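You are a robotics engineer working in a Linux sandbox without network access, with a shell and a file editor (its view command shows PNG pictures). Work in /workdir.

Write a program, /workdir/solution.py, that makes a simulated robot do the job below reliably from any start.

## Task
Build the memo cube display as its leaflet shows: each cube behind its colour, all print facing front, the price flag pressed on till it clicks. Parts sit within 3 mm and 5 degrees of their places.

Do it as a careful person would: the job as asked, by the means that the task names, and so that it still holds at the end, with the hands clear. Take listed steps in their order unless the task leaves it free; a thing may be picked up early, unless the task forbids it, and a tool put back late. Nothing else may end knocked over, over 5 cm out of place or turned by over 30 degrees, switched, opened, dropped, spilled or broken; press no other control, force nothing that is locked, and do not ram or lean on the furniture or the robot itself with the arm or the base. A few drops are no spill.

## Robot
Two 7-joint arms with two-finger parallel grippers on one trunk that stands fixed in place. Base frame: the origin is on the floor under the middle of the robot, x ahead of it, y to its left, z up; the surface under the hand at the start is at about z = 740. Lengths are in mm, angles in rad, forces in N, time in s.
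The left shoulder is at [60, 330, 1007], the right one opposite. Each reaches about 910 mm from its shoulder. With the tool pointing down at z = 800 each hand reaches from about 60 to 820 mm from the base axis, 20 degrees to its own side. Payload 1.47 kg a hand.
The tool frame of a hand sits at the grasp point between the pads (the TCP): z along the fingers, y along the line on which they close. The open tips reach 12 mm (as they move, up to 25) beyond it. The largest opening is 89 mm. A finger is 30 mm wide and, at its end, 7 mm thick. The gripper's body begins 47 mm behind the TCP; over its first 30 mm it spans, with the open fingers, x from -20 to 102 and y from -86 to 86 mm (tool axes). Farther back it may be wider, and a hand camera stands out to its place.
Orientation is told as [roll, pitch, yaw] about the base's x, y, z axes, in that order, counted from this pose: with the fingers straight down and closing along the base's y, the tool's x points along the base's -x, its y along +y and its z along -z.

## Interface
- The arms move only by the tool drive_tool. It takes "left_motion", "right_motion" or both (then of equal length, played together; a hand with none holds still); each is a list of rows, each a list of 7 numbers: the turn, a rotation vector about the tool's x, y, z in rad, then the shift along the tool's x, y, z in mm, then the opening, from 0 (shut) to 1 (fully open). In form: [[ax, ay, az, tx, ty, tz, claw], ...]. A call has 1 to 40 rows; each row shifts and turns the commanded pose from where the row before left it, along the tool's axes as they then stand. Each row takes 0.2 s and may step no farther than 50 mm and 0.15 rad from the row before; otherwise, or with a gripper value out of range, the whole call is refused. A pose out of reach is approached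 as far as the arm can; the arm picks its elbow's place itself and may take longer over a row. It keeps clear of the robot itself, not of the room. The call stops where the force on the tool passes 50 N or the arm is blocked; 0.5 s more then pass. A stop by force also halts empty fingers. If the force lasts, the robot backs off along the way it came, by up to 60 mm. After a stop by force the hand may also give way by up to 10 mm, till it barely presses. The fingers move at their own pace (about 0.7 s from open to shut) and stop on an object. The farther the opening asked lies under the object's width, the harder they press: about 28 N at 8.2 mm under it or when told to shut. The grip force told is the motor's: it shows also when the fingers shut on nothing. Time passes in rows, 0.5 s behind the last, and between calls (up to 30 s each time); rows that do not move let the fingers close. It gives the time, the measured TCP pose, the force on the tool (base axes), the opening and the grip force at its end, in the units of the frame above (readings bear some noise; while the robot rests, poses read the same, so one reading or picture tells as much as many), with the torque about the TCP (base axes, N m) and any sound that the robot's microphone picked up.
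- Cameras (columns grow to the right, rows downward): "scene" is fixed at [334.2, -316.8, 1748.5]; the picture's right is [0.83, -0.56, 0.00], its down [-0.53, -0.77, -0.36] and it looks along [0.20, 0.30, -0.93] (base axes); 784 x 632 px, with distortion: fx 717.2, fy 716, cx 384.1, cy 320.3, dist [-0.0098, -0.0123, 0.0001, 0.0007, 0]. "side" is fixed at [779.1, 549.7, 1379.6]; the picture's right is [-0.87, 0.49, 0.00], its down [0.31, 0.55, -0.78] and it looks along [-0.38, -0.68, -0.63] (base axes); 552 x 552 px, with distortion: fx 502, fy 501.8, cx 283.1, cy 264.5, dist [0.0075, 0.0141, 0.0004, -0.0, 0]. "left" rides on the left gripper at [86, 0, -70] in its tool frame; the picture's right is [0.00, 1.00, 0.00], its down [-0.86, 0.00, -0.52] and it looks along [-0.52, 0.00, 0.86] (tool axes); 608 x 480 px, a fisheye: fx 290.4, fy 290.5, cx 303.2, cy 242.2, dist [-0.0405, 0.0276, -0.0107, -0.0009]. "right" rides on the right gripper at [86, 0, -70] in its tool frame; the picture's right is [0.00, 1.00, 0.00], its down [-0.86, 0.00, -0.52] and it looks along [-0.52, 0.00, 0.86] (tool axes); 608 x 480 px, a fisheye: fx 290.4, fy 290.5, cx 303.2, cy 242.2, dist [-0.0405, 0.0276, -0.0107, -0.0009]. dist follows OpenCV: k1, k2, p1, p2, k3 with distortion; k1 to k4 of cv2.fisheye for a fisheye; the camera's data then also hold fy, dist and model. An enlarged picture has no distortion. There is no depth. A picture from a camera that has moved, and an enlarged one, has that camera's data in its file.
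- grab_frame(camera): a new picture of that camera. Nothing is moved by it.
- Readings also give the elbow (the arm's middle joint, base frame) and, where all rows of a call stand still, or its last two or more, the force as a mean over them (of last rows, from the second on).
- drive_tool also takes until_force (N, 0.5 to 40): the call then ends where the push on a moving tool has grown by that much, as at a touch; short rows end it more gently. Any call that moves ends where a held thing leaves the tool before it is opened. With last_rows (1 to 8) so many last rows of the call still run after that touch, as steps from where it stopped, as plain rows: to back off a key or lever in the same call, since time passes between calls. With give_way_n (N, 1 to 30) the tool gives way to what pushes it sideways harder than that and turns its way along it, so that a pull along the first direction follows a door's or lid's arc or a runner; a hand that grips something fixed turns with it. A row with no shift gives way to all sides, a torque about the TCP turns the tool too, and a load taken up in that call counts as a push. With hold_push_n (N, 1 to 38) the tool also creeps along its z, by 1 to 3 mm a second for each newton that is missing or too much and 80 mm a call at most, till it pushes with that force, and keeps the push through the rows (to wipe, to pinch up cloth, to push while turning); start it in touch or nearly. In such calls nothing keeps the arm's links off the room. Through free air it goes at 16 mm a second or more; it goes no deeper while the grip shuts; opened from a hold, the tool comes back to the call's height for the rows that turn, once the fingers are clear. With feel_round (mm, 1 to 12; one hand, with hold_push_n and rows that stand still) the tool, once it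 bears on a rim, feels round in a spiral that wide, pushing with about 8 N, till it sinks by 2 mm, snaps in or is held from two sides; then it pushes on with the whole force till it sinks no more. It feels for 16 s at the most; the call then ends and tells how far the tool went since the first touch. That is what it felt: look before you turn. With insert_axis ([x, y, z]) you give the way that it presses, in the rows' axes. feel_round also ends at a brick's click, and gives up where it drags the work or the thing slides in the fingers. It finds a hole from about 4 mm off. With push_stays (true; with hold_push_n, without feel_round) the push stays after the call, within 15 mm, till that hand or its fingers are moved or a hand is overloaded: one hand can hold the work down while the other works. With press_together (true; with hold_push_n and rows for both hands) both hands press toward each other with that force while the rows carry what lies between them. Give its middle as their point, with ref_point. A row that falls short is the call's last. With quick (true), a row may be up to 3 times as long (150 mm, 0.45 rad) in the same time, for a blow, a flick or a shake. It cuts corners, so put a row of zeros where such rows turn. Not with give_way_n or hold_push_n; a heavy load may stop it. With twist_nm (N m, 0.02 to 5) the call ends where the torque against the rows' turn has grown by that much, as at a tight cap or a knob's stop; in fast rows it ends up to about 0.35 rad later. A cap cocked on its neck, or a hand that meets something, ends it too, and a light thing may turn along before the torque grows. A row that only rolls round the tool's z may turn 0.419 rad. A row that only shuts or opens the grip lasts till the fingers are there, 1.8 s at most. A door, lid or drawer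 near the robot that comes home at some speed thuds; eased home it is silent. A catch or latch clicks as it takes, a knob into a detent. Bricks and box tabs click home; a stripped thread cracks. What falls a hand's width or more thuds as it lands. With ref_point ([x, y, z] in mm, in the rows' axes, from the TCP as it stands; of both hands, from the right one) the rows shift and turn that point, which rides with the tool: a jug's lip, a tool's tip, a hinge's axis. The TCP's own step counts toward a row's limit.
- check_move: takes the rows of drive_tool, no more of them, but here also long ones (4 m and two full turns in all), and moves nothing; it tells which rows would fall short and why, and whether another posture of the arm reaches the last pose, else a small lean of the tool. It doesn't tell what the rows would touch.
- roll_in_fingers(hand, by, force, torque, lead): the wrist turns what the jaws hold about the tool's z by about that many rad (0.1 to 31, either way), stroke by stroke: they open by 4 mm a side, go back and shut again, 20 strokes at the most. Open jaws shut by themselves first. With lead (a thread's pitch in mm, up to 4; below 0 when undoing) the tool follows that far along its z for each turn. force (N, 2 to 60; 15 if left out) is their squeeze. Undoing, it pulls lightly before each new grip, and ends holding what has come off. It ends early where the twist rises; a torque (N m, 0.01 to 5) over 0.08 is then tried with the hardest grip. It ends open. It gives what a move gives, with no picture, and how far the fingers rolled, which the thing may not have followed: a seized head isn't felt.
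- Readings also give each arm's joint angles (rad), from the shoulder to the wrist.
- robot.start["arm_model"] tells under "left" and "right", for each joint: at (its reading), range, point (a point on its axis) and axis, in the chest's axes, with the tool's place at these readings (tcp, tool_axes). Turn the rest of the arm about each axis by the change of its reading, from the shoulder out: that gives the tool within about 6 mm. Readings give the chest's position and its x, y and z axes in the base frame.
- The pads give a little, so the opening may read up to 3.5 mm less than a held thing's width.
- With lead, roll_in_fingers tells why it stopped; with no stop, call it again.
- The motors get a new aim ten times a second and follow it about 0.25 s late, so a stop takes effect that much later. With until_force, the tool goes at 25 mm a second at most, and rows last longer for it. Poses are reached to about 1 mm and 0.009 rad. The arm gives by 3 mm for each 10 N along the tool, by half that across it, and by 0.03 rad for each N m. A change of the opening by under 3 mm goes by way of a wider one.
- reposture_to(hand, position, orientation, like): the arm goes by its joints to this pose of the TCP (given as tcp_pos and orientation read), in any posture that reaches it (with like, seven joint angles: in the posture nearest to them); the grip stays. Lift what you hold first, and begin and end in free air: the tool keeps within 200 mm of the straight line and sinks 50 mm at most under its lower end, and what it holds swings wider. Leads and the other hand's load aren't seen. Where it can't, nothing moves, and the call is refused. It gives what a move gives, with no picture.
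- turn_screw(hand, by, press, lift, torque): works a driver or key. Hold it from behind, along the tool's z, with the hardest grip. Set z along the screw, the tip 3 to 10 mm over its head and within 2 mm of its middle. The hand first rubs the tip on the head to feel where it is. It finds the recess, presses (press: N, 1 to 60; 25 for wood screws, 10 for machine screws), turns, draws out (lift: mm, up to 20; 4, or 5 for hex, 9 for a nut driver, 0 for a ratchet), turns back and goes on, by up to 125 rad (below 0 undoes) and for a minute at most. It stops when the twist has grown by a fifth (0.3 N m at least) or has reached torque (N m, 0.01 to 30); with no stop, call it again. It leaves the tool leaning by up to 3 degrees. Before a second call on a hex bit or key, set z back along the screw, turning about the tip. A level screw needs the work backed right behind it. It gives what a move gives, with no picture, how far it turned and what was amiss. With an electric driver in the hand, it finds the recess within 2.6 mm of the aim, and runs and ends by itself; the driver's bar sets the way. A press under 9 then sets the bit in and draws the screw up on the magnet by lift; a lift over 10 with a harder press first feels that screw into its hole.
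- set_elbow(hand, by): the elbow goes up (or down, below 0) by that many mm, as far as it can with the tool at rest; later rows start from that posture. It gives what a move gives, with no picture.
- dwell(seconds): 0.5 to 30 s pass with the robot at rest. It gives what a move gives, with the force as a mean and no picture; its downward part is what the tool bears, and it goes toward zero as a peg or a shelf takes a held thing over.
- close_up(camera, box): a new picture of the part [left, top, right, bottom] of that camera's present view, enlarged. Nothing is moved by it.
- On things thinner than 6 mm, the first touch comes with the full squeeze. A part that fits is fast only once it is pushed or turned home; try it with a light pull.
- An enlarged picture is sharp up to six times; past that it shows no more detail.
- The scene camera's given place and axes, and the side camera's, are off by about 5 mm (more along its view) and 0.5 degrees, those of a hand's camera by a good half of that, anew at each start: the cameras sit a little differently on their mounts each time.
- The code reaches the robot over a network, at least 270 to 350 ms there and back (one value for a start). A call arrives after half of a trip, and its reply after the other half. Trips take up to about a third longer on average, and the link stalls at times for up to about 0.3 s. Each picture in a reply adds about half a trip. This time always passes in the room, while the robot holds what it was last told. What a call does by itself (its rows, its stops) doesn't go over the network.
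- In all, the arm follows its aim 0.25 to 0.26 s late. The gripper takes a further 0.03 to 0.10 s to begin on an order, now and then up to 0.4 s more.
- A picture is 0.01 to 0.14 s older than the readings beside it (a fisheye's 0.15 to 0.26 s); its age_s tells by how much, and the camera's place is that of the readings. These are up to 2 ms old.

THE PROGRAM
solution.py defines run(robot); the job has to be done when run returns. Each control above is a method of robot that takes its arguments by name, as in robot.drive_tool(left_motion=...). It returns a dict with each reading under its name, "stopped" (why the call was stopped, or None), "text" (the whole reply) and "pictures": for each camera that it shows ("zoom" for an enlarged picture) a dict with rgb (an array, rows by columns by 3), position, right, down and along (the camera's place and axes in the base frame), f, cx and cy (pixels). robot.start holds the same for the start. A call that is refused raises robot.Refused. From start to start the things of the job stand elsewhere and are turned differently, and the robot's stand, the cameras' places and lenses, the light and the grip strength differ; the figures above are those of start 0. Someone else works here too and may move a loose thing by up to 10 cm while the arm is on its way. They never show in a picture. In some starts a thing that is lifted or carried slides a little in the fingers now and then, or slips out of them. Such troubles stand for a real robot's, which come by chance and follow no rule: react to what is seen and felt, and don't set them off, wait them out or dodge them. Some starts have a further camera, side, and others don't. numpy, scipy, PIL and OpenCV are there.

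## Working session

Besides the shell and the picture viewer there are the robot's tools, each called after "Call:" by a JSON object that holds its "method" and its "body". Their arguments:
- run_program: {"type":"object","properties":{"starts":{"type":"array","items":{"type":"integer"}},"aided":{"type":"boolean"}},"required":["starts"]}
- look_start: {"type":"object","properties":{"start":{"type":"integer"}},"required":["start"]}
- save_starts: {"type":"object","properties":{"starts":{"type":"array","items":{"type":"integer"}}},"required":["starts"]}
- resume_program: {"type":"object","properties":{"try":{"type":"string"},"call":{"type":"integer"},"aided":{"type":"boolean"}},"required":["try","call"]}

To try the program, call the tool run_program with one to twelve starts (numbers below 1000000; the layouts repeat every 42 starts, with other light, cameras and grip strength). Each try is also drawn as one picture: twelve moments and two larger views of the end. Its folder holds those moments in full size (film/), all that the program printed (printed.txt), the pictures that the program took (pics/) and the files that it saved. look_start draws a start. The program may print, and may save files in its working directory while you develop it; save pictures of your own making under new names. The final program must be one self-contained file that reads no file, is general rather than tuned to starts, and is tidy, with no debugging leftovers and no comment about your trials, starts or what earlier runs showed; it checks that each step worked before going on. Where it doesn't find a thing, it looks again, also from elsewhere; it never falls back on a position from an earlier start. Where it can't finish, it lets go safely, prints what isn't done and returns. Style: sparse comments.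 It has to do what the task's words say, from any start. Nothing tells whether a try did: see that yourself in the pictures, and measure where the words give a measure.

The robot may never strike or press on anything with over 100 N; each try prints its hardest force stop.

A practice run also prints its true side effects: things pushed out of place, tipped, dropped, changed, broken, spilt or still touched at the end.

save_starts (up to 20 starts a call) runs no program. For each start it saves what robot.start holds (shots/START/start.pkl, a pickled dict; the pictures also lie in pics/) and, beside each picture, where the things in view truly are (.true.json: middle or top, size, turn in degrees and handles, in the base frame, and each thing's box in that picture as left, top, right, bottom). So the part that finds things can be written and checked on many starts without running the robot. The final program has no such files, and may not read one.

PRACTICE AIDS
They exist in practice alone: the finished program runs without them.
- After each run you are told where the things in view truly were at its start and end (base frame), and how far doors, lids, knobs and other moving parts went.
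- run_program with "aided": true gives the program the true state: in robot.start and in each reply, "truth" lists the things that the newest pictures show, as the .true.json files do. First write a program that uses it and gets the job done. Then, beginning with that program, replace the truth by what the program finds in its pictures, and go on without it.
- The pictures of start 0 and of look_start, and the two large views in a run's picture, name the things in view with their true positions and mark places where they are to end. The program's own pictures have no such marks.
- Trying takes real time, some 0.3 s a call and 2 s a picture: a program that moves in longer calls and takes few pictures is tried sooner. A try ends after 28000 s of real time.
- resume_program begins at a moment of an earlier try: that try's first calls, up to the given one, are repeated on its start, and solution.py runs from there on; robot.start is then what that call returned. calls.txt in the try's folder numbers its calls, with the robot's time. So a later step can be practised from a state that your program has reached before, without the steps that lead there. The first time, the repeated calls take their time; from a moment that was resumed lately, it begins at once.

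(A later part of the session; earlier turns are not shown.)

```bash
cd /workdir && sed -n 1,330p src/50_job.py
```

```text
# ---------------------------------------------------------------- ways to hold and to fit the parts

PARTS = (*CUBES.values(), HEADER, FLAG, FENCE, DIVIDER)
SEATS = {FENCE: shift(0, FENCE_Y, FLOOR), HEADER: shift(0, HEADER_Y, FLOOR),
         FLAG: shift(TAB_X, HEADER_Y, FLOOR + HEADER_TOP)}
STANDING = (10, 10, 1, 0.5, 0.5, 10)
LEANING = (10, 10, 1, 4, 0.5, 10)
SWEEP = list(grid((420, 660), (-400, -170, 60, 290), [TABLE]).reshape(-1, 3))
# Where the watching hand's camera may stand: the slope of its sight, its distance and the tool's lean.
POSTS = ((0.45, 620, 0.5), (0.45, 620, 0.15), (0.55, 480, 0.45), (0.55, 480, 0.0), (0.65, 400, 0.35), (0.65, 400, 0.0))

# A part goes in through gates, its leading end first. A gate gives how far the part keeps off the wall at that end,
# the heights of both ends over the seat (before it, after it, and under which it is passed), the force that ends
# a try, and two ways to try beside.
Gate = collections.namedtuple('Gate', 'inward before after passed force ways')
ALONG, ACROSS, LEAD, TRAIL = np.array([(1, 0, 0), (0, 1, 1), (0, 1, 0.1), (0, 0, 1)])
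GATES = {DIVIDER: [Gate(1.5, (29, 29), (21, 21), (24.5, 24.5), 3, (ACROSS, ALONG)),
                   Gate(0, (21, 21), (5, 5), (7.5, 7.5), 5, (ALONG, ACROSS)),
                   Gate(-0.3, (5, 5), (-4, -4), (2.2, 2.2), 4, (-ALONG, TRAIL))],
         FENCE: [Gate(0, (26, 36), (19, 29), (22, 34), 2, (LEAD, ALONG)),
                 Gate(0, (17, 27), (14, 18), (22, 22), 5, (TRAIL, ALONG))],
         HEADER: [Gate(2, (26, 32), (19, 25), (22, 29), 2.5, (ACROSS, ALONG)),
                  Gate(0, (19, 26), (12, 19), (17, 22), 2.5, (TRAIL, ALONG)),
                  Gate(0, (16, 16), (-6, -6), (2.2, 2.2), 8, (ACROSS, ALONG))],
         FLAG: [Gate(0, (13, 13), (2, 2), (6.5, 6.5), 3, (ACROSS, ALONG))],
         **{cube: [Gate(0, (32, 32), (26, 26), (28, 28), 4, (ALONG, TRAIL)),
                   Gate(0, (26, 26), (18, 18), (21, 21), 4, (ACROSS, TRAIL)),
                   Gate(0, (18, 18), (-7, -7), (2.2, 2.2), 8, (ALONG, ACROSS))] for cube in CUBES.values()}}
PECKS = [(0, 0), (0.8, 0), (-0.8, 0), (0, 0.8), (0, -0.8), (1.6, 0), (-1.6, 0), (0.8, 1), (-0.8, -1), (-0.8, 1), (0.8, -1)]


def is_cube(shape):
    return shape in CUBES.values()


def rest_of(shape):
    return shift(z=TABLE + 6 * (shape in HOLDERS))


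def holder(shape, T):
    return [(HOLDERS[shape], level(T))] if shape in HOLDERS else []


def grips(shape):
    """The ways to hold a part: (cost, the tool's pose in the part's frame)."""
    def hold(x, z, yaw, lean=0.0):
        return tool_at((x, 0, z), yaw, lean) @ shift(z=-fingertip(shape.thickness))

    if is_cube(shape):
        return [(20 * abs(lean) + (z - 28) / 4, hold(0, z + 12 * abs(lean), yaw, lean))
                for yaw in (0, PI / 2, PI, -PI / 2) for lean in (0, -0.15, 0.15, -0.3, 0.3) for z in (28, 34, 39)]
    if shape is FENCE:
        ends = [(5 - 2 * end + 10 * lean + abs(x - 99) / 4, hold(end * x * np.cos(yaw), 13, yaw, -end * lean))
                for yaw in (0, PI) for end in (1, -1) for x in (99, 104, 109) for lean in (0.1, 0.2, 0.3, 0.4, 0.5)]
        return ends + [(0, hold(x, 14, yaw)) for x in BAYS[1:3] for yaw in (0, PI)]
    depth = {DIVIDER: 14, HEADER: 84, FLAG: 20}[shape]
    return [(20 * abs(lean), hold(0, depth + 16 * abs(lean), yaw, lean))
            for yaw in (0, PI) for lean in (0, -0.15, 0.15, -0.3, 0.3, -0.45, 0.45)]


def measure(shape, T, views, others, span=6.0):
    """The pose of a part that stands near T, and the share of its edges that were found."""
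    T = pose((*T[:2, 3], 0), (0, 0, yaw_of(T))) @ rest_of(shape)
    T = search(shape, T, views, (span, span, 0, 0, 0, min(100 * span / shape.radius, 15)), others + holder(shape, T))
    if shape in HOLDERS:
        T = search(shape, T, views, (shape.radius / 4, 2, 0, 5, 0, 0), others + holder(shape, T))
    return fit(shape, T, views, LEANING if shape in HOLDERS else STANDING, others + holder(shape, T))


# ---------------------------------------------------------------- what is where

class Bench:
    """Finds the base and the parts, and keeps track of them."""

    def __init__(self, rig):
        self.rig, self.left, self.right = rig, rig.arms['left'], rig.arms['right']
        self.base, self.whole, self.placed, self.loose = None, BASE, [], []
        self.last_seen, self.mistaken, self.space, self.order = {}, [], None, None

    def other(self, arm):
        return self.left if arm is self.right else self.right

    def nearest(self, point):
        return self.left if point[1] > 30 else self.right

    def use(self, arm):
        self.other(arm).park()
        return arm

    def overview(self):
        self.use(self.right).park()
        return self.rig.look('scene')

    def display(self):
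        return [(BASE, self.base)] + [(shape, self.base @ seat) for shape, seat in self.placed]

    def known(self, but=None):
        return [thing for thing in self.display() + self.loose if thing[1] is not but]

    def forget(self, T):
        self.loose = [thing for thing in self.loose if thing[1] is not T]

    def add(self, shape, seat):
        self.placed.append((shape, seat))
        pieces = BASE.pieces + [apply(seat, piece) for part, seat in self.placed for piece in part.pieces]
        self.whole = Shape('display', pieces, self.whole.colours + shape.colours, 3.0, 0.8)

    def calibrate(self, arm):
        """Fits the arm's camera to the base as seen from several sides; gives the base in this arm's readings."""
        camera, middle = self.rig.cameras[arm.side], apply(self.base, BASE.middle)
        bearing = np.arctan2(*(middle - arm.shoulder)[1::-1])
        views, drifts, T = [], [], self.base
        for yaw, slope, aside in ((0.7, 0.95, 0), (1.7, 1.4, -90), (1.7, 1.4, 90), (2.9, 1.15, 0), (4.1, 1.05, 0)):
            tool = arm.watching(middle, bearing + arm.sign * yaw, slope, 290) @ shift(y=aside)
            arm.travel(arm.within_reach(at_least(shift(x=min(0, middle[0] + 70 - tool[0, 3])) @ tool, HIGH - 15)), HIGH - 15)
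            views.append(self.rig.zoom(arm.side, apply(T, BASE.corners), 25))
            drifts.append(views[-1].stated[:3, 3] - apply(arm.pose, CAMERA_AT))
            if len(views) == 1:
                tries = [search(BASE, T @ turn(z=yaw), views, (25, 25, 0, 0, 0, 5)) for yaw in (0, PI)]
                T = max((fit(BASE, U, views, (9, 9, 5, 1, 1, 5), reach=4) for U in tries), key=lambda found: found[1])[0]
        for reach in (6, 1.5):
            T, support = fit(BASE, T, views, (20, 20, 5, 1, 1, 10), reach=reach, cameras=[camera])
        for view in views: dump(view, 'cal' + arm.side, BASE, T)
        dbg('cal', arm.side, T[:3, 3].round(1), np.degrees(rotvec(T)).round(2), round(support, 2), camera.mount[:3, 3].round(1))
        if support < 0.65:
            camera.mount = np.eye(4)
            raise Trouble('the base was not found')
        arm.camera_bias = arm.camera_bias - np.mean(drifts, axis=0)
        return shift(*-np.mean(drifts, axis=0)) @ T

    def prepare(self):
        """Finds the base and brings all cameras and both arms to agree on it."""
        self.spot_base()
        for arm in (self.right, self.left):
            T = self.calibrate(self.use(arm))
            if arm is self.right:
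                self.base = level(raised(T, TABLE - T[2, 3]))
            arm.rebias(self.base[:3, 3] - T[:3, 3])
        scene = self.overview()
        close = [self.rig.zoom('scene', apply(self.base, BASE.corners), 40)]
        seen = search(BASE, self.base, close, (28, 28, 0, 0, 0, 2))
        scene.camera.mount = inv(close[0].stated) @ self.base @ inv(seen) @ close[0].pose
        for reach in (4, 1.5):
            fit(BASE, self.base, close, [0] * 6, reach=reach, cameras=[scene.camera])
        dump(scene, 'scene')
        self.survey(scene, PARTS)

    def spot_base(self):
        """Looks for the base, with all that is in it, from above."""
        near = None if self.base is None else self.base[:3, 3]
        for _, T in locate(self.overview(), self.whole, shift(z=TABLE), near=near, radius=150.0)[:3]:
            view = [self.rig.zoom('scene', apply(T, BASE.corners), 30)]
            tries = [search(self.whole, T @ turn(z=yaw), view, (20, 20, 0, 0, 0, 8)) for yaw in (0, PI)]
            T, support = max((fit(self.whole, U, view, STANDING, reach=3) for U in tries), key=lambda found: found[1])
            dbg('spot base', round(support, 2), err(self.rig, BASE, T))
            if support > 0.45:
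                self.base = T
                return
        raise Trouble('the base was not found')

    def base_in(self, view, held, yaw_slack):
        """The base's pose in this view."""
        slack, best = (5, 5, 0.5, 0.3, 0.3, yaw_slack), (self.base, 0.0)
        for span in ((4, 4, 0, 0, 0, 2), (24, 24, 0, 0, 0, 10)):
            T = search(self.whole, self.base, [view], span, held)
            best = max(best, fit(self.whole, T, [view], slack, held), key=lambda found: found[1])
            if best[1] > 0.72:
                break
        T, support = fit(BASE, best[0], [view], (0.3, 0.3, 0.1, 0.05, 0.05, 0.3), self.display()[1:] + held, reach=1.0)
        dbg('base', view.camera.name, round(best[1], 2), round(support, 2), delta(self.base, T))
        dump(view, 'base', BASE, T)
        if best[1] < 0.6:
            raise Trouble('the base is not where it was')
        return T

    def missing(self, shape):
        return (3 if shape is DIVIDER else 1) - sum(other is shape for other, _ in self.placed + self.loose)

    def taken(self, shape, T):
        """Whether a known thing already fills that place."""
        points = apply(T, shape.skin)
        return any(np.mean(other.depths(apply(inv(U), points)).min(1) < 5) > 0.3 for other, U in self.known())

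    def survey(self, view, shapes, near=None, radius=140.0):
        """Notes the parts that this view shows and that a closer picture bears out."""
        for shape in filter(self.missing, shapes):
            found = locate(view, shape, rest_of(shape), self.known(), near, radius)
            if near is None:
                found = [f for f in found if not any(other is shape and norm(f[1][:2, 3] - at) < 40 for other, at in self.mistaken)]
            for score, T in found[:self.missing(shape) + 3]:
                if score > 0.35 and self.missing(shape) and not self.taken(shape, T):
                    close = self.rig.zoom(view.camera.name, apply(T, shape.corners), 20)
                    T, support = measure(shape, T, [close], self.known(), 10.0)
                    dbg('survey', view.camera.name, shape.name, round(score, 2), round(support, 2), err(self.rig, shape, T), quiet=True)
                    dump(close, 'survey', shape, T)
                    if support > 0.45 and score + support > 1.2 and not self.taken(shape, T):
                        self.loose.append((shape, T))

    def seek(self, shape):
        """Looks for a part from above and, failing that, goes over the table with the hands' cameras."""
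        def found():
            return next((T for other, T in self.loose if other is shape), None)

        if not self.loose:
            self.survey(self.overview(), PARTS)
        hints = [apply(level(T), (0, 0, 0)) for other, T in self.loose if other is HEADER and shape is FENCE]
        hints += self.last_seen.get(shape, [])[-2:]
        for spot in hints + sorted(SWEEP, key=lambda spot: norm(spot - np.mean(hints or SWEEP, axis=0))):
            if found() is None:
                arm = self.use(self.nearest(spot))
                arm.opening = 0.0
                with contextlib.suppress(Trouble):
                    arm.travel(arm.within_reach(tool_at((spot[0] - 70, spot[1] + 90 * (shape is FENCE), HIGH + 40))))
                view = self.rig.look(arm.side)
                dump(view, 'sweep')
                self.survey(view, [shape], spot, 200.0)
        if found() is None:
            raise Trouble(f'the {shape.name} was not found')
        return found()

    def inspect(self, shape, guess):
        """Looks at a loose part from two sides; gives its pose, facing the right way."""
        arm = self.use(self.nearest(guess[:3, 3]))
        self.forget(guess)
        self.last_seen.setdefault(shape, []).append(guess[:3, 3])
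        tool = min((at_least(level(guess) @ hold, HIGH + 60 * (shape is HEADER)) for cost, hold in grips(shape) if cost == 0),
                   key=arm.strain)
        views, wides, arm.opening = [], [], 0.0
        for side in (-1, 1):
            eye = apply(tool @ shift(y=150 * side), arm.camera[:3, 3])
            hidden = np.any([other.hides(apply(inv(U) @ guess, shape.skin), apply(inv(U), eye)) for other, U in self.known()], 0)
            arm.travel(arm.within_reach(tool @ shift(y=side * (150 if hidden.mean() < 0.4 else 20))))
            wides.append(self.rig.look(arm.side))
            views.append(self.rig.zoom(arm.side, apply(guess, shape.corners)))
        T, _ = measure(shape, guess, views, self.known())
        others = self.known() + holder(shape, T)
        T, support = fit(shape, facing(shape, T, views, others), views, LEANING, others)
        dbg('inspect', shape.name, round(support, 2), err(self.rig, shape, T))
        for view in views: dump(view, 'inspect', shape, T)
        if support < 0.45:
            self.mistaken.append((shape, guess[:2, 3]))
            raise Trouble(f'the {shape.name} is not where it was')
        if shape is FENCE:
            self.order = patch_colours(T, views, others) or self.order
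        self.loose.append((shape, T))
        for other, U in self.loose[:-1]:
            if norm(U[:2, 3] - T[:2, 3]) < 130:
                V, support = measure(other, U, wides, self.known(U))
                dbg('  neighbour', other.name, round(support, 2), err(self.rig, other, V))
                self.forget(U)
                self.loose += [(other, V)] * bool(support > 0.4)
        self.survey(wides[-1], [shape], T[:3, 3], 100.0)
        holders = [block for other, U in self.loose for block in holder(other, U)]
        self.space = FreeSpace([*wides, self.rig.look('scene')], self.known() + holders)
        return T

    def check(self, arm, shape, T):
        """Sees that the part still stands at T; gives its pose afresh."""
        view, others = [self.rig.zoom(arm.side, apply(T, shape.corners))], self.known() + holder(shape, T)
        U, support = fit(shape, search(shape, T, view, (3, 3, 0, 0, 0, 2), others), view, (2, 2, 0.3, 0.5, 0.3, 2), others)
        dbg('check', round(support, 2), delta(T, U))
        dump(view[0], 'check', shape, U)
        if support < 0.45:
            raise Trouble(f'the {shape.name} has moved')
        return U

    def post(self, arm, shape, T):
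        """Brings the other hand to where its camera sees the face of a plate that the arm holds at T."""
        watcher, options, spine = self.other(arm), [], [(0, 0, 0), (0, 0, -120), (0, 0, -247)]
        limb = apply(arm.pose, [(0, 0, 0), CAMERA_AT, (0, 0, -120), (0, 0, -247)])
        limb = np.vstack([limb, (limb[3] + arm.shoulder) / 2 + 150 * UP])
        wanted, watcher.opening = np.vstack([apply(T, shape.points[::5]), apply(self.base, BASE.points[::20])]), OPEN
        for yaw, (slope, distance, lean) in itertools.product(np.arange(0, 2 * PI, PI / 12), POSTS):
            eye = T[:3, 3] - distance * apply(turn(z=yaw) @ turn(y=slope), (1, 0, 0))
            station = tool_at((0, 0, 0), yaw, lean)
            station = at_least(shift(*eye - apply(station, watcher.camera[:3, 3])) @ station, HIGH - 15)
            own = apply(station, spine)
            gap = norm(np.linspace(own, apply(watcher.pose, spine), 8)[..., None, :] - limb).min()
            if (gap > 190 and watcher.spare_reach(station) > 20 and norm(watcher.wrist(station)) > 290
                    and own[:, 0].min() > 190 and own[:, 0].max() < 660 and watcher.sign * (own[2] - limb[3])[1] > 60):
                cost = 6 * np.cos(yaw - yaw_of(T)) ** 2 + max(0, 280 - gap) / 50 + distance / 400
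                unseen = 1 - self.rig.preview(watcher.side, station).sees(wanted).mean()
                options.append((cost + 8 * unseen + watcher.strain(station), station))
        for cost, station in sorted(options, key=lambda option: option[0])[:3]:
            dbg('post', round(cost, 1), station[:3, 3].round(), round(heading(station), 2), len(options))
            with contextlib.suppress(Trouble):
                watcher.travel(station)
                return watcher
        dbg('NO POST')

    def views_of_base(self, arm, watcher, shape, T):
        """Measures the base afresh; gives pictures of it and of the part at T that agree on its place."""
        points = np.vstack([apply(self.base, BASE.corners), apply(T, shape.corners)])
        views = [self.rig.zoom(arm.side, points)]
        self.base = self.base_in(views[0], [(shape, T)], 3)
        if watcher:
            view = self.rig.zoom(watcher.side, points, 18)
            with contextlib.suppress(Trouble):
                view.stated = self.base @ inv(self.base_in(view, [(shape, T)], 1)) @ view.stated
                views.append(view)
        return views


# ---------------------------------------------------------------- the job

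class Job(Bench):
    def crowding(self, tool, width, things, unknown=True):
        """A penalty for how near the hand comes to the other things."""
        hand = hand_shape(round(width))
        points = apply(tool, np.vstack([hand.skin, hand.points[::2]]))
        points = points[points[:, 2] < 900]
        away, least = points[:, 2] - TABLE + 5, 9.0
        for shape, T in things:
            local = apply(inv(T), points)
            near = ((local > shape.low - 9) & (local < shape.high + 9)).all(1)
            if near.any():
                away[near] = np.minimum(away[near], shape.depths(local[near]).min(1) + 1)
                least = min(least, hand.depths(apply(inv(tool) @ T, shape.points)).min())
        doubt = np.clip(7 - self.space.room(points), 0, 9) if unknown and len(points) else 0
        return np.sum(np.clip(9 - away, 0, 9) ** 3 / 400 + 3 * (away < 0.5) + doubt ** 3 / 600) + 40 * np.clip(2 - least, 0, 4)

    def choose(self, shape, T, goal=None):
        """The best way to take the part from T (and to the goal): its cost, the arm and the grip."""
        options = [(np.inf, None, None)]
        for arm, (cost, hold) in itertools.product((self.left, self.right), grips(shape)):
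            tools = [U @ hold for U in (T, goal) if U is not None]
            if (goal is None or abs(hold[1, 1]) > 0.9) and min(arm.spare_reach(raised(U, 50)) for U in tools) > 3:
                cost += sum(map(arm.strain, tools)) + (arm is not self.nearest(T[:3, 3]))
```

```bash
cd /workdir && sed -n 331,630p src/50_job.py; cat dev/dbg.py dev/build.sh dev/ed.py dev/lg dev/dv.py dev/show.py
```

```text
                cost += self.crowding(tools[0], shape.thickness + 10, self.known(T))
                if goal is not None:
                    cost += self.crowding(raised(tools[1], 20 * (shape is FENCE)), shape.thickness + 8, self.display()[1:], False)
                options.append((cost, arm, hold))
        options.sort(key=lambda option: option[0])
        if options[0][0] > 20 and options[0][1]: dbg('crowded', [(round(c), round(self.crowding(T @ h, shape.thickness + 10, self.known(T))), round(self.crowding(T @ h, shape.thickness + 10, self.known(T), False)), h[0, 3].round()) for c, a, h in options[:8] if a])
        dbg('options', [(round(c, 1), a.side[0], h[:3, 3].round().tolist(), round(heading(h), 1)) for c, a, h in options[:3] if a])
        return options[0]

    def pick(self, arm, shape, T, hold):
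        """Grips the part and lifts it; gives its pose in the hand."""
        self.forget(T)
        arm.opening = shape.thickness + 10
        arm.travel(arm.within_reach(raised(T @ hold, 85)))
        T = self.check(arm, shape, T)
        T = T if shape in HOLDERS else level(T)
        tool, up = T @ hold, T[:3, 2]
        over = shift(*up * (shape.high[2] - hold[2, 3] + 36)) @ tool
        arm.feel(over, 5.0)
        arm.settle(over, [(0, 0, 20)])
        arm.feel(shift(*up * (up @ (tool - arm.pose)[:3, 3])) @ arm.aim, 3.0)
        self.check(arm, shape, T)
        arm.grip(max(0.0, shape.thickness - 12))
        dbg('grip', arm.width, arm.reading('grasp_force'), arm.reading('ft_force'), delta(tool, arm.pose))
        if abs(arm.width - shape.thickness + 0.3) > 1.5 + shape.thickness / 20:
            arm.grip(shape.thickness + 10)
            raise Trouble(f'the {shape.name} is not in the fingers')
        held = inv(hold)
        held[[0, 2], 3] = (inv(arm.pose) @ T)[[0, 2], 3]
        arm.load, self.origin = shape, T
        arm.line(shift(*up * 25) @ arm.aim, 5.0)
        return held

    def in_hand(self, arm, shape, held, views):
        """How the part lies in the hand now; the views are those of the other hand."""
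        T, others = arm.pose @ held, self.display()
        frame, slack = T @ shift(*apply(inv(held), (0, 0, 15))), np.array([0.01, 0.01, 0.01, 0.01, 0.01, 0.01])
        if views or is_cube(shape):
            slack[::2] = 4
        if shape is not HEADER:
            slack[1::2] = 1, 0.5, 1
            views = [self.rig.zoom(arm.side, apply(T, shape.corners), 8), *views]
            T = search(shape, T, views[:1], (0, 1.4, 0, 0, 0, 0.7), frame=frame)
        if slack[0] > 1:
            T = search(shape, T, views[-1:], (12, 0, 12, 0, 14, 0), others, frame)
        T, support = fit(shape, T, views, slack, others, frame)
        dbg('in hand', round(support, 2), delta(arm.pose @ held, T), err(self.rig, shape, T))
        for view in views: dump(view, 'held', shape, T)
        return inv(arm.pose) @ T

    def insert(self, arm, shape, held, goal):
        """Takes the part through its gates, lifting it and trying beside where it meets a rim."""
        side, half = -1 if shape is DIVIDER else np.sign(held[0, 0]), shape.high[0]
        ends = np.array([(side * half, 0, 0), (-side * half, 0, 0)])

        def tool(inward, lead_y, trail_y, lead_z, trail_z):
            slant = np.array([0, trail_z - lead_z, lead_y - trail_y]) * side / (2 * half)
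            return goal @ pose((-side * inward, (lead_y + trail_y) / 2, (lead_z + trail_z) / 2), slant) @ inv(held)

        first = tool(GATES[shape][0].inward, 0, 0, *np.add(GATES[shape][0].before, 2))
        arm.settle(first, apply(held, ends[:1]))
        fix, offset, clear = arm.aim @ inv(first), np.zeros(3), 0.0
        for gate in GATES[shape]:
            for steps in PECKS:
                aside = offset + np.dot(steps, gate.ways)
                start, end = (fix @ tool(aside[0] + gate.inward, *aside[1:], *z) for z in (gate.before, gate.after))
                start = at_least(start, clear)
                arm.follow([at_least(arm.aim, start[2, 3]), start, start])
                count = int(np.subtract(gate.before, gate.after).max() / (2 if gate.before[0] > 15 > gate.after[1] else 1))
                stopped = arm.drive([between(start, end, (i + 1) / count) for i in range(count)], until_force=gate.force)
                heights = apply(inv(goal) @ arm.pose @ held, ends)[:, 2]
                dbg('  peck', steps, (apply(inv(goal) @ arm.pose @ held, ends) - ends).round(1).tolist(), bool(stopped), arm.reading('ft_force') @ goal[:3, :3], arm.reading('ft_torque') @ goal[:3, :3])
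                free = not stopped and arm.reading('ft_force')[2] < 2
                if free and heights.max() < -3:
                    raise Trouble(f'the {shape.name} met no seat')
                if free and gate.after[0] > 0 or (heights < gate.passed).all():
                    offset, clear = aside, 0.0
                    break
                clear = arm.pose[2, 3] + 2
            else:
                raise Trouble(f'the {shape.name} did not go in')

    def click(self, arm, held, goal):
        """Presses the flag on, holding it over its place against the arm's give, till it snaps."""
        place, snaps = arm.pose, self.rig.snaps
        for _ in range(14):
            if self.rig.snaps > snaps or arm.reading('ft_force')[2] > 32:
                break
            arm.line(shift(*(place - arm.pose)[:2, 3], -2.5) @ arm.aim)
            dbg('  click', (inv(goal) @ arm.pose @ held)[:3, 3].round(1), (arm.aim - arm.pose)[:3, 3].round(1), arm.reading('ft_force') @ goal[:3, :3])
            if (inv(goal) @ arm.pose @ held)[2, 3] < -5 and arm.reading('ft_force')[2] < 3:
                raise Trouble('the price flag missed the tab')
        arm.line(raised(place, arm.pose[2, 3] - place[2, 3]))
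        return self.rig.snaps > snaps

    def board_in(self, views, shape, others=()):
        """The pose of the header board, which may lean in its slot."""
        board, others = self.base @ SEATS[HEADER], [thing for thing in self.display() if thing[0] is not HEADER] + list(others)
        T = search(shape, board, views, (2, 0, 0, 5, 0, 0), others)
        T, support = fit(shape, T, views, (1, 0.5, 0.5, 4, 0.3, 0.5), others)
        dbg('board', round(support, 2), delta(board, T), err(self.rig, FLAG, T @ shift(TAB_X, 0, HEADER_TOP)))
        for view in views: dump(view, 'board', HEADER, T)
        return T

    def straighten(self, arm, watcher, held):
        """Lets go of the flag with the board upright, and takes hold again while it leans."""
        lean = 0.0
        for attempt in range(4):
            tool = self.base @ shift(y=-lean) @ SEATS[FLAG] @ inv(held)
            if attempt:
                arm.opening = 26.0
                arm.line(raised(tool, 60))
                arm.feel(raised(tool, 8), 4.0)
                arm.grip(0.0)
            arm.settle(raised(tool, arm.pose[2, 3] - tool[2, 3]), [(0, 0, 0)])
            self.release(arm, FLAG)
            board = self.board_in(self.views_of_base(arm, watcher, FLAG, self.base @ SEATS[FLAG]), SIGN)
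            off = apply(inv(self.base) @ board, (0, 0, HEADER_TOP + 32))[1] - HEADER_Y
            dbg('lean', round(off, 1))
            if abs(off) < 1.8:
                break
            lean += 0.7 * np.sign(off)

    def release(self, arm, shape):
        arm.load = None
        arm.grip(shape.thickness + 8)
        arm.line(raised(arm.aim, 70), 20.0)

    def set_down(self, arm, held, T):
        """Lowers what the arm holds to T, till it touches, and lets go."""
        arm.travel(raised(T @ inv(held), 25))
        arm.line(raised(arm.aim, -32), 2.0, until_force=4)
        self.release(arm, arm.load)

    def press(self, arm, point, yaw):
        """Presses on a spot with the shut fingers; tells how far above it they stopped."""
        tool = min((tool_at(point, yaw + d) @ shift(z=-fingertip(0)) for d in (0, PI)), key=arm.strain)
        arm.opening = 0.0
        arm.travel(raised(tool, 32), tool[2, 3] + 60)
        arm.line(raised(tool, -3), 2.0, until_force=8)
        over = arm.pose[2, 3] - tool[2, 3]
        dbg('press', round(over, 1), arm.reading('ft_force'))
        arm.line(raised(arm.aim, 60))
        return over

    def carry(self, arm, shape, held, goal):
        """Takes the held part to the goal, just over what stands on the way."""
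        start, floor = arm.aim @ held, TABLE + 75
        stops = np.array([(min(T[0, 3], x), T[1, 3], floor) for T in (start, goal) for x in (540, np.inf)])
        way = np.linspace(stops[:, None], stops, 8).reshape(-1, 3)
        for other, T in self.known():
            skin = apply(T, other.skin)
            if norm(skin[:, None, :2] - way[:, :2]).min() < shape.radius + 30:
                floor = max(floor, skin[:, 2].max() + 14)
        if self.space.room(way).min() < 30:
            floor = max(floor, TABLE + 140)
        dbg('carry', round(floor))
        arm.travel(arm.within_reach(goal @ inv(held)), 0 if apart(start, goal)[0] < 70 else floor + inv(held)[2, 3])

    def sight(self, arm, watcher, shape, held):
        """Measures the base and the held part; gives the views and the part's pose in the hand."""
        views = self.views_of_base(arm, watcher, shape, arm.pose @ held)
        return views, self.in_hand(arm, shape, held, views[1:])

    def carry_in(self, arm, shape, held, seat):
        """Brings the held part over its seat, measures both and fits it in; gives the hand that watched."""
        above, watcher = seat @ shift(z=GATES[shape][0].before[0] + (40 if shape is FENCE else 24)), None
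        for _ in range(5):
            try:
                self.carry(arm, shape, held, self.base @ above)
                watcher = watcher or (None if is_cube(shape) else self.post(arm, shape, arm.pose @ held))
                try:
                    views, held = self.sight(arm, watcher, shape, held)
                except Trouble:
                    watcher = None
                    self.spot_base()
                    raise
                goal = self.base @ seat
                if shape is FENCE and views[1:]:
                    T = facing(shape, arm.pose @ held, views[1:], self.display())
                    self.order = patch_colours(T, views[1:], self.display()) or self.order
                    if apart(T, arm.pose @ held)[1] > 1:
                        held, watcher = inv(arm.pose) @ T, None
                        self.use(arm)
                        raise Trouble('the fence faces the wrong way')
                if shape is FLAG:
                    goal = self.board_in(views, HEADER, [(FLAG, arm.pose @ held)]) @ shift(TAB_X, 0, HEADER_TOP)
                self.insert(arm, shape, held, goal)
                if shape is FENCE:
                    held = self.sight(arm, watcher, shape, held)[1]
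                    ends = apply(inv(self.base @ seat) @ arm.pose @ held, [(-113, 0, 0), (113, 0, 0)])
                    dbg('ends', ends.round(1).tolist())
                    if ends[:, 2].max() > 22.5:
                        raise Trouble('the fence rests on a wall')
                if shape is FLAG:
                    self.clicked = self.click(arm, held, goal) or self.click(arm, held, goal)
                return watcher, held
            except Trouble as trouble:
                if not arm.load:
                    raise
                print(trouble)
                dbg('TROUBLE', trouble)
        self.set_down(arm, held, self.origin)
        raise Trouble(f'the {shape.name} was put back')

    def relay(self, shape, T, goal):
        """Moves a cube to a free spot from which it can be taken to its bay."""
        _, arm, hold = self.choose(shape, T)
        if arm is None:
            raise Trouble(f'no hand can take the {shape.name}')
        spots = grid(range(330, 640, 15), range(-330, 330, 15), [TABLE]).reshape(-1, 3)
        room = np.minimum(FreeSpace([self.overview()], []).room(spots), 90)
        tools = [shift(*spot - T[:3, 3]) @ T @ hold for spot in spots]
        reach = np.array([min(a.spare_reach(raised(tool, 60)) for a in (self.left, self.right)) for tool in tools])
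        spot = spots[np.argmax(room + np.minimum(reach, 30) - norm(spots - goal[:3, 3]) / 50)]
        dbg('relay', spot)
        place = shift(*spot - T[:3, 3]) @ level(T)
        self.set_down(arm, self.pick(self.use(arm), shape, T, hold), place)
        self.loose.append((shape, place))

    def mount(self, shape, seat):
        dbg('====', shape.name, round(self.rig.readings['time_s']))
        T = self.inspect(shape, self.seek(shape))
        cost, arm, hold = self.choose(shape, T, self.base @ seat)
        if is_cube(shape) and cost > 30:
            self.relay(shape, T, self.base @ seat)
            T = self.inspect(shape, self.seek(shape))
            cost, arm, hold = self.choose(shape, T, self.base @ seat)
        if arm is None:
            raise Trouble(f'no hand can take the {shape.name}')
        self.use(arm)
        watcher, held = self.carry_in(arm, shape, self.pick(arm, shape, T, hold), seat)
        if shape is FLAG:
            self.straighten(arm, watcher, held)
        else:
            self.release(arm, shape)
        if shape is FENCE:
            self.press(arm, apply(self.base @ seat, (BAYS[1], 0, 24)), yaw_of(self.base))
        views = self.views_of_base(arm, watcher, shape, self.base @ seat)
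        T = search(shape, self.base @ seat, views, (0, 0, 8, 4, 4, 0), self.display())
        T, support = fit(shape, T, views, (1, 1, 3, 3, 3, 1), self.display())
        dbg('placed', round(support, 2), delta(self.base @ seat, T), err(self.rig, shape, T))
        for view in views: dump(view, 'after', shape, T)
        self.add(shape, seat)

    def read_fence(self):
        """Looks at the mounted fence from the front for the order of its colours."""
        T = self.base @ SEATS[FENCE]
        for aside, arm in itertools.product((0, 0.5, -0.5), (self.left, self.right)):
            tool = arm.watching(T[:3, 3], yaw_of(T) + PI / 2 + aside, 1.0, 280)
            with contextlib.suppress(Trouble):
                self.use(arm).travel(arm.within_reach(at_least(tool, HIGH - 15)))
                self.order = patch_colours(T, [self.rig.zoom(arm.side, apply(T, FENCE.corners))], self.display()[:-1])
            if self.order:
                return
        raise Trouble('the colours on the fence were not read')

    def recover(self):
        self.loose = []
        for arm in (self.left, self.right):
            arm.line(at_least(arm.aim, HIGH - 40), 20.0)
        for arm in (self.left, self.right, self.left):
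            with contextlib.suppress(Trouble):
                arm.park()

    def step(self, shape, seat):
        for _ in range(4):
            try:
                return self.mount(shape, seat)
            except Trouble as trouble:
                print(trouble)
                dbg('TROUBLE', trouble)
                self.recover()
                if 'not found' in str(trouble): break
        raise Trouble(f'the {shape.name} is not in place')

    def build(self):
        self.prepare()
        for x in (-PITCH, 0, PITCH):
            self.step(DIVIDER, pose((x, np.mean(SLOT_Y), SLOT_FLOOR), (0, 0, -PI / 2)))
        self.step(FENCE, SEATS[FENCE])
        if self.order is None:
            self.read_fence()
        for colour, x in zip(self.order, BAYS):
            self.step(CUBES[colour], shift(x, (FENCE_Y + 1.5 + BACK_Y) / 2, FLOOR))
        self.step(HEADER, SEATS[HEADER])
        self.step(FLAG, SEATS[FLAG])
        self.overview()


def run(robot):
    job = Job(Rig(robot))
    try:
        job.build()
    except Trouble as trouble:
        print('not finished:', trouble)


# ---- development only
import pickle, time
_n = [0]
_log = []
def dbg(*a, quiet=False):
    line = ' '.join(str(x) for x in a).replace('np.float64', '').replace('np.float32', '')
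    if not _log: np.set_printoptions(precision=2, suppress=True, linewidth=200)
    _log.append(line)
    if LIVE:
        with open('log.txt', 'a') as f: f.write(f'[{_calls[0]}] ' + line + '\n')
    elif not quiet: print(line)
LIVE = False
_calls = [0]
def dump(view, name, shape=None, T=None):
    if not LIVE: return
    _n[0] += 1
    pickle.dump({'rgb': view.rgb, 'camera': view.camera.name, 'stated': view.stated, 'focal': view.focal, 'centre': view.centre, 'model': view.model,
                 'dist': view.dist, 'mount': view.camera.mount, 'wood': view.camera.wood, 'shape': shape and shape.name, 'T': T,
                 'blockers': [(s.name, round(2 * abs(s.pieces[0][:, 1]).min()), U, g) for s, U, g in view.blockers]}, open(f'v{_calls[0]:03d}_{_n[0]:03d}_{name}.pkl', 'wb'))
def delta(A, B):
    D = inv(A) @ B
    return f'{D[:3, 3].round(2)} {np.degrees(rotvec(D)).round(2)}'
_NAMES = {'base': 'display base', 'divider': 'divider', 'fence': 'front fence', 'header': 'header board', 'flag': 'price flag'}
def err(rig, shape, T):
    ts = [t for t in rig.readings.get('truth') or () if t['name'] == _NAMES.get(shape.name, 'memo cube')]
    c = apply(T, shape.middle)
    if not ts: return f'at {c.round().tolist()} {np.degrees(yaw_of(T)):.0f}'
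    t = min(ts, key=lambda t: norm(np.array(t['centre']) - c))
    a = np.degrees(wrap(yaw_of(T) - np.radians(t['yaw'] - (90 if shape is DIVIDER else 0))))
    return f"err {(c - t['centre']).round(1).tolist()} {a:.0f} tilt {t['tilt']}"
_call = Rig.call
_spent = {}
def _counted(self, name, **k):
    _calls[0] += 1
    t = time.time()
    try:
        return _call(self, name, **k)
    finally:
        n, s = _spent.get(name, (0, 0)); _spent[name] = n + 1, s + time.time() - t
Rig.call = _counted
_run = run
def run(robot):
    global LIVE
    LIVE = True
    try:
        _run(robot)
    finally:
        print('calls', _calls[0], 'cpu', round(time.process_time()), {k: (n, round(t)) for k, (n, t) in _spent.items()})
def tail(rig):
    return ' | '.join(l[:200] for l in rig.readings['text'].split('\n') if not l.startswith(('left', 'right', 'chest', 'time_s', 'truth')))
def sound(rig):
    return ' | '.join(l[:200] for l in rig.readings['text'].split('\n') if l.startswith('heard'))
#!/bin/bash
# build.sh [extra]: joins the parts for practice; build.sh final: without the practice lines
cd /workdir; cat src/[0-9]*.py dev/dbg.py > dev/sol.py
if [ "$1" == final ]; then cat src/[0-9]*.py | grep -vE '^\s*(for view in views: )?(dbg|dump)\(' > solution.py; else cat dev/sol.py $@ > solution.py; fi
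python3 -m py_compile solution.py; rm -rf __pycache__
def edit(path, *pairs):
    p='/workdir/src/'+path; s=open(p).read()
    for a,b in zip(pairs[::2],pairs[1::2]):
        assert s.count(a)==1, (s.count(a), a)
        s=s.replace(a,b)
    open(p,'w').write(s)
def swap(path, first, last, new):
    """replaces from `first` up to (not including) `last`"""
    p='/workdir/src/'+path; s=open(p).read()
    assert s.count(first)==1, (s.count(first), first)
    i=s.index(first); j=s.index(last,i+1) if last else len(s)
    open(p,'w').write(s[:i]+new+s[j:])
#!/bin/bash
grep -vE "settle|  at |survey|near |neighbour|elbow" /workdir/runs/$1/log.txt | cut -c1-${2:-210}
import pickle,sys,json,glob,time
from sol import *
from truth import truth
np.set_printoptions(precision=2,suppress=True,linewidth=170)
def cams(s):
    d=pickle.load(open(f'/workdir/shots/{s}/start.pkl','rb'))
    return {k:Camera(k,p) for k,p in d['pictures'].items()}
def tp(s,name):
    return [pose((*t['centre'][:2], t['foot_top_z'][0]), (0, 0, np.radians(t['yaw']))) for t in truth(s) if t['name']==name]
def lv(f,cam): return View(pickle.load(open(f,'rb'))['pic'],cam)
def draw(view,things,gain=1.3,sc=1):
    im=np.clip(view.rgb[:,:,::-1]*gain,0,255).astype(np.uint8)
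    im=cv2.resize(im,None,fx=sc,fy=sc,interpolation=cv2.INTER_CUBIC if sc>1 else cv2.INTER_AREA)
    for s,T in things:
        o=Outline(view,s,T,[t for t in things if t[1] is not T])
        for p in o.pixels: cv2.circle(im,tuple(np.round(((p+.5)*sc-.5)*8).astype(int)),6,(0,255,0),-1,cv2.LINE_AA,3)
    return im
def tile(ims,cols,out='out/a.png'):
    H=max(i.shape[0] for i in ims);W=max(i.shape[1] for i in ims)
    ims=[np.pad(i,((0,H-i.shape[0]),(0,W-i.shape[1]),(0,0))) for i in ims]
    while len(ims)%cols: ims.append(np.zeros_like(ims[0]))
    cv2.imwrite(out,np.vstack([np.hstack(ims[i:i+cols]) for i in range(0,len(ims),cols)]))
def ld(f,C=None):
    d=pickle.load(open(f,'rb')); v=View.__new__(View)
    v.__dict__.update({k:d[k] for k in('rgb','stated','focal','centre','model','dist')})
    if C is None:
        v.camera=Camera.__new__(Camera); v.camera.__dict__.update(name=d['camera'],mount=d['mount'],wood=d['wood'])
    else: v.camera=C[d['camera']]
    v.height,v.width=v.rgb.shape[:2]; v._smooth={}
    v.blockers=[((fingers_shape if n=='fingers' else hand_shape)(w),T,g) for n,w,T,g in d['blockers']]
    return v
from dv import *
SH={s.name:s for s in (BASE,DIVIDER,FENCE,HEADER,FLAG,*CUBES.values())}
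def one(f,size=480):
    v=ld(f); d=pickle.load(open(f,'rb')); sc=size/max(v.width,v.height)
    gain=110/np.exp(v.camera.wood.mean())
    im=draw(v,[(SH[d['shape']],d['T'])] if d['shape'] else [],gain,sc)
    cv2.putText(im,f.split('/')[-1][:-4],(4,14),0,0.5,(0,0,255),1); return im
if __name__=='__main__':
    fs=sys.argv[2:]; size=int(sys.argv[1]); tile([one(f,size) for f in fs],min(len(fs),max(2,1950//size)))
```

```bash
cd /workdir && ls runs | tail -14; ls runs/019_start11 | grep -v pkl; ls runs/019_start11/film; dev/lg 019_start11 | tail -30; cat dev/truth.py; cat dev/t8.py; cat dev/t7.py
```

```text
017_start7
018_start2
019_start10
019_start11
019_start12
019_start14
019_start15
019_start23
019_start24
019_start37
019_start4
019_start40
019_start6
019_start8
calls.txt
film
film.png
log.txt
pics
printed.txt
solution.py
00_0s.png
01_21s.png
02_47s.png
03_73s.png
04_97s.png
05_122s.png
06_152s.png
07_192s.png
08_234s.png
09_299s.png
10_368s.png
11_447s.png
[90] check 0.97 [-0.12  0.1   0.01] [-0.35  0.01 -0.1 ]
[96] check 0.99 [ 0.13 -0.01 -0.27] [0.08 0.08 0.04]
[97] grip 2.9 25.1 [ 0.1 -1.2  0. ] [-0.85 -1.41  1.29] [-0.15  0.33  0.28]
[98] carry 817
[99] post 2.1 [232.  -3. 972.] -0.52 23
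[102] base right 0.87 0.85 [0.41 0.33 0.18] [ 0.01 -0.02  0.03]
[103] base left 0.95 0.91 [-0.1  -0.13 -0.32] [-0.05  0.04  0.03]
[104] in hand 0.71 [ 0.12  0.37 -3.13] [ 0.   -0.73  0.17] err [-0.0, -0.3, 0.3] 0 tilt 1
[108]   peck (0, 0) [[1.0, 0.5, 22.2], [1.0, 0.1, 22.0]] False [-0.09  0.18 -0.3 ] [0.03 0.01 0.05] 
[110]   peck (0, 0) [[-0.2, 0.6, 5.5], [-0.2, 0.2, 5.3]] False [-0.26 -0.59  0.4 ] [0.03 0.01 0.03] 
[112]   peck (0, 0) [[-0.2, 0.6, 0.4], [-0.2, 0.2, 0.2]] True [0.61 0.55 0.7 ] [ 0.02 -0.09  0.01] 
[115] base right 0.94 0.88 [-0.3   0.27  0.32] [-0.01 -0.02  0.01]
[116] base left 0.96 0.94 [ 0.02 -0.3  -0.45] [-0.03  0.06  0.03]
[116] placed 0.91 [-0.86 -0.26 -0.03] [-0.72 -0.09 -0.58] err [0.1, 0.8, 0.7] -0 tilt 0
[116] ==== divider 195
[124] facing divider [0.03 0.34]
[124] inspect divider 0.96 err [-0.4, -0.2, 0.6] -0 tilt 0
[125] options [((0.0), 'r', [0.0, 0.0, 39.0], (-0.0)), ((0.3), 'r', [0.0, 0.0, 39.0], (3.1)), ((3.0), 'r', [4.0, 0.0, 41.0], (-0.0))]
[127] check 0.99 [ 0.41  1.19 -0.21] [0.15 0.04 0.01]
[132] check 0.99 [ 0.1  -1.05  0.15] [-0.23  0.   -0.12]
[133] grip 2.7 25.1 [-0.1  0.6  0.2] [ 1.07 -0.5  -0.08] [-0.09 -0.21  0.1 ]
[134] carry 815
[135] LOST divider [ 523. -130.  854.] 0.0 stopped in row 7 (right hand): the held thing left the tool; the commanded pose is now the measured one
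[135] TROUBLE the divider slipped out of the fingers
[138] ==== divider 234
[197] facing divider [0.32 0.03]
[197] inspect divider 0.06 err [116.3, 411.3, 5.1] -97 tilt 90
[197] TROUBLE the divider is not where it was
[200] ==== divider 349
[261] TROUBLE the divider was not found
import json,glob,numpy as np
def truth(s):
    T={}
    for f in glob.glob(f'/workdir/shots/{s}/pics/*.true.json'):
        for t in json.load(open(f))['things']: T[(t['name'],tuple(t['centre']))]=t
    return list(T.values())
from dv import *
import sol
# header in-hand search on saved watcher views, started from displaced poses
for f in sorted(glob.glob('/workdir/runs/019_start*/v*held.pkl')):
    d=pickle.load(open(f,'rb'))
    if d['shape']!='header': continue
    v=ld(f); T=d['T']; out=[]
    for dz in (-6,0,8):
        U=T@shift(3,0,dz); frame=U@shift(0,0,94)
        U=search(HEADER,U,[v],(12,0,12,0,14,0),[],frame)
        U,s=fit(HEADER,U,[v],(4,.01,4,.01,4,.01),[],frame)
        out.append(((inv(T)@U)[[0,2],3].round(1).tolist(),round(s,2)))
    print(f.split('/')[-2],f.split('/')[-1][:4],out)
from dv import *
import sol
sol.dbg=lambda *a,**k:None
class R: pass
def job(s):
    r=R(); r.start=pickle.load(open(f'/workdir/shots/{s}/start.pkl','rb')); j=Job(Rig(r))
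    def P(t,extra=0): return pose((*t['centre'][:2],t['foot_top_z'][0]),(0,0,np.radians(t['yaw']+extra)))
    T=truth(s); j.base=[P(t) for t in T if t['name']=='display base'][0]
    for t in T:
        sh={'divider':DIVIDER,'front fence':FENCE,'header board':HEADER,'price flag':FLAG,'memo cube':CUBES['pink']}.get(t['name'])
        if sh: j.loose.append((sh,P(t,-90*(sh is DIVIDER))))
    class S:
        def room(self,p): return np.full(len(p),50.)
    j.space=S(); return j
if __name__=='__main__':
  for s in range(42):
    j=job(s); out=[]
    for x in (-PITCH,0,PITCH): j.placed.append((DIVIDER,pose((x, np.mean(SLOT_Y), SLOT_FLOOR), (0, 0, -PI / 2))))
    j.loose=[t for t in j.loose if t[0] is not DIVIDER]
    F=[T for sh,T in j.loose if sh is FENCE]; H=[T for sh,T in j.loose if sh is HEADER]
    if not F or not H: print(s,'-'); continue
    toward=np.sign(apply(inv(H[0]),F[0][:3,3])[1])
    j.loose=[(sh,T@turn(x=-toward*0.07) if sh is HEADER else T) for sh,T in j.loose]
    c,a,h=j.choose(FENCE,F[0],j.base@shift(0,FENCE_Y,FLOOR))
    print(s,f'{c:.0f}',a and a.side[0],h[0,3].round() if a else '',end=' | ')
```

View /workdir/start0/pics/000_scene.png

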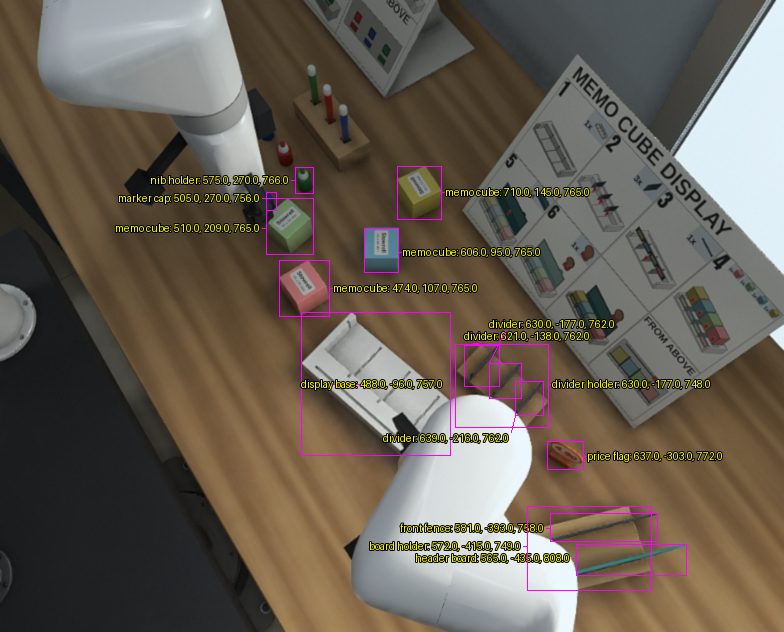

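```bash
cd /workdir && grep -B3 -H "LOST" runs/*/log.txt | cut -c1-200 | grep -E "LOST|grip|carry"; cat runs/019_start11/printed.txt | tail -20; sed -n 130,140p runs/019_start11/calls.txt | cut -c1-300
```

```text
runs/014_start9/log.txt-[262] grip 51.1 27.8 [ 0.1 -0.2  0.7] [ 0.25 -0.67  0.17] [-0.29  0.   -0.2 ]
runs/014_start9/log.txt:[263] LOST blue cube [706. 151. 822.] 39.2 
runs/015_start2/log.txt-[268] grip 50.8 28.1 [-0.3  0.6  0. ] [-0.74  0.3   0.59] [-0.22  0.11  0.02]
runs/015_start2/log.txt:[270] LOST yellow cube [401.   7. 945.] 38.0 heard: thud | stops so far: 1, the hardest at 52 N | stopped in row 11 (left hand): the held thing left the tool; the commanded pos
runs/015_start2/log.txt-[331] grip 50.9 27.5 [-0.2 -0.6  0.6] [-0.01 -0.05 -0.37] [0.22 0.06 0.35]
runs/015_start2/log.txt:[333] LOST blue cube [460. -48. 945.] 38.0 stops so far: 1, the hardest at 52 N | stopped in row 10 (left hand): the held thing left the tool; the commanded pose is now the mea
runs/015_start25/log.txt-[60] grip 2.8 25.8 [-0.2  0.3  0.5] [-1.2   0.47 -0.74] [ 0.06 -0.09  0.17]
runs/015_start25/log.txt:[62] LOST divider [512. -10. 946.] 0.0 heard: thud | stopped in row 31 (left hand): the held thing left the tool; the commanded pose is now the measured one
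runs/015_start34/log.txt:[281] LOST yellow cube [ 303.  509. 1081.] 38.3 heard: thud
runs/015_start36/log.txt-[239] grip 50.8 21.3 [-0.7 -0.5  0.3] [-0.18 -0.16 -1.02] [0.23 0.11 0.17]
runs/015_start36/log.txt:[241] LOST yellow cube [636. 304. 948.] 38.4 stopped in row 7 (left hand): the held thing left the tool; the commanded pose is now the measured one
runs/015_start36/log.txt-[299] grip 50.7 21.0 [-0.1 -1.   0.1] [0.28 0.57 0.62] [ 0.03 -0.23  0.08]
runs/015_start36/log.txt:[301] LOST blue cube [565. 181. 948.] 38.3 stopped in row 7 (left hand): the held thing left the tool; the commanded pose is now the measured one
runs/015_start36/log.txt-[533] grip 51.2 20.4 [-0.5 -0.3  0.7] [-0.11 -0.29 -0.81] [ 0.17  0.23 -0.03]
runs/015_start36/log.txt:[534] LOST blue cube [659. 185. 816.] 38.5 
runs/019_start11/log.txt-[133] grip 2.7 25.1 [-0.1  0.6  0.2] [ 1.07 -0.5  -0.08] [-0.09 -0.21  0.1 ]
runs/019_start11/log.txt-[134] carry 815
runs/019_start11/log.txt:[135] LOST divider [ 523. -130.  854.] 0.0 stopped in row 7 (right hand): the held thing left the tool; the commanded pose is now the measured one
runs/019_start6/log.txt-[330] grip 50.9 27.9 [-0.6  0.   0.1] [-0.42 -0.58 -0.26] [-0.29 -0.    0.01]
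runs/019_start6/log.txt-[331] carry 815
runs/019_start6/log.txt:[332] LOST green cube [467. -46. 867.] 38.5 stopped in row 11 (left hand): the held thing left the tool; the commanded pose is now the measured one
the divider slipped out of the fingers
the divider is not where it was
the divider was not found
not finished: the divider is not in place
calls 264 cpu 42 {'drive_tool': (111, 201), 'set_elbow': (13, 16), 'grab_frame': (34, 69), 'close_up': (106, 194)}
130 219.1 s drive_tool
131 221.9 s drive_tool
132 222.2 s close_up
133 223.7 s drive_tool
134 225.8 s drive_tool
135 228.0 s drive_tool
136 229.0 s drive_tool
137 230.5 s drive_tool
138 234.3 s drive_tool
139 234.6 s grab_frame
140 235.7 s close_up
```

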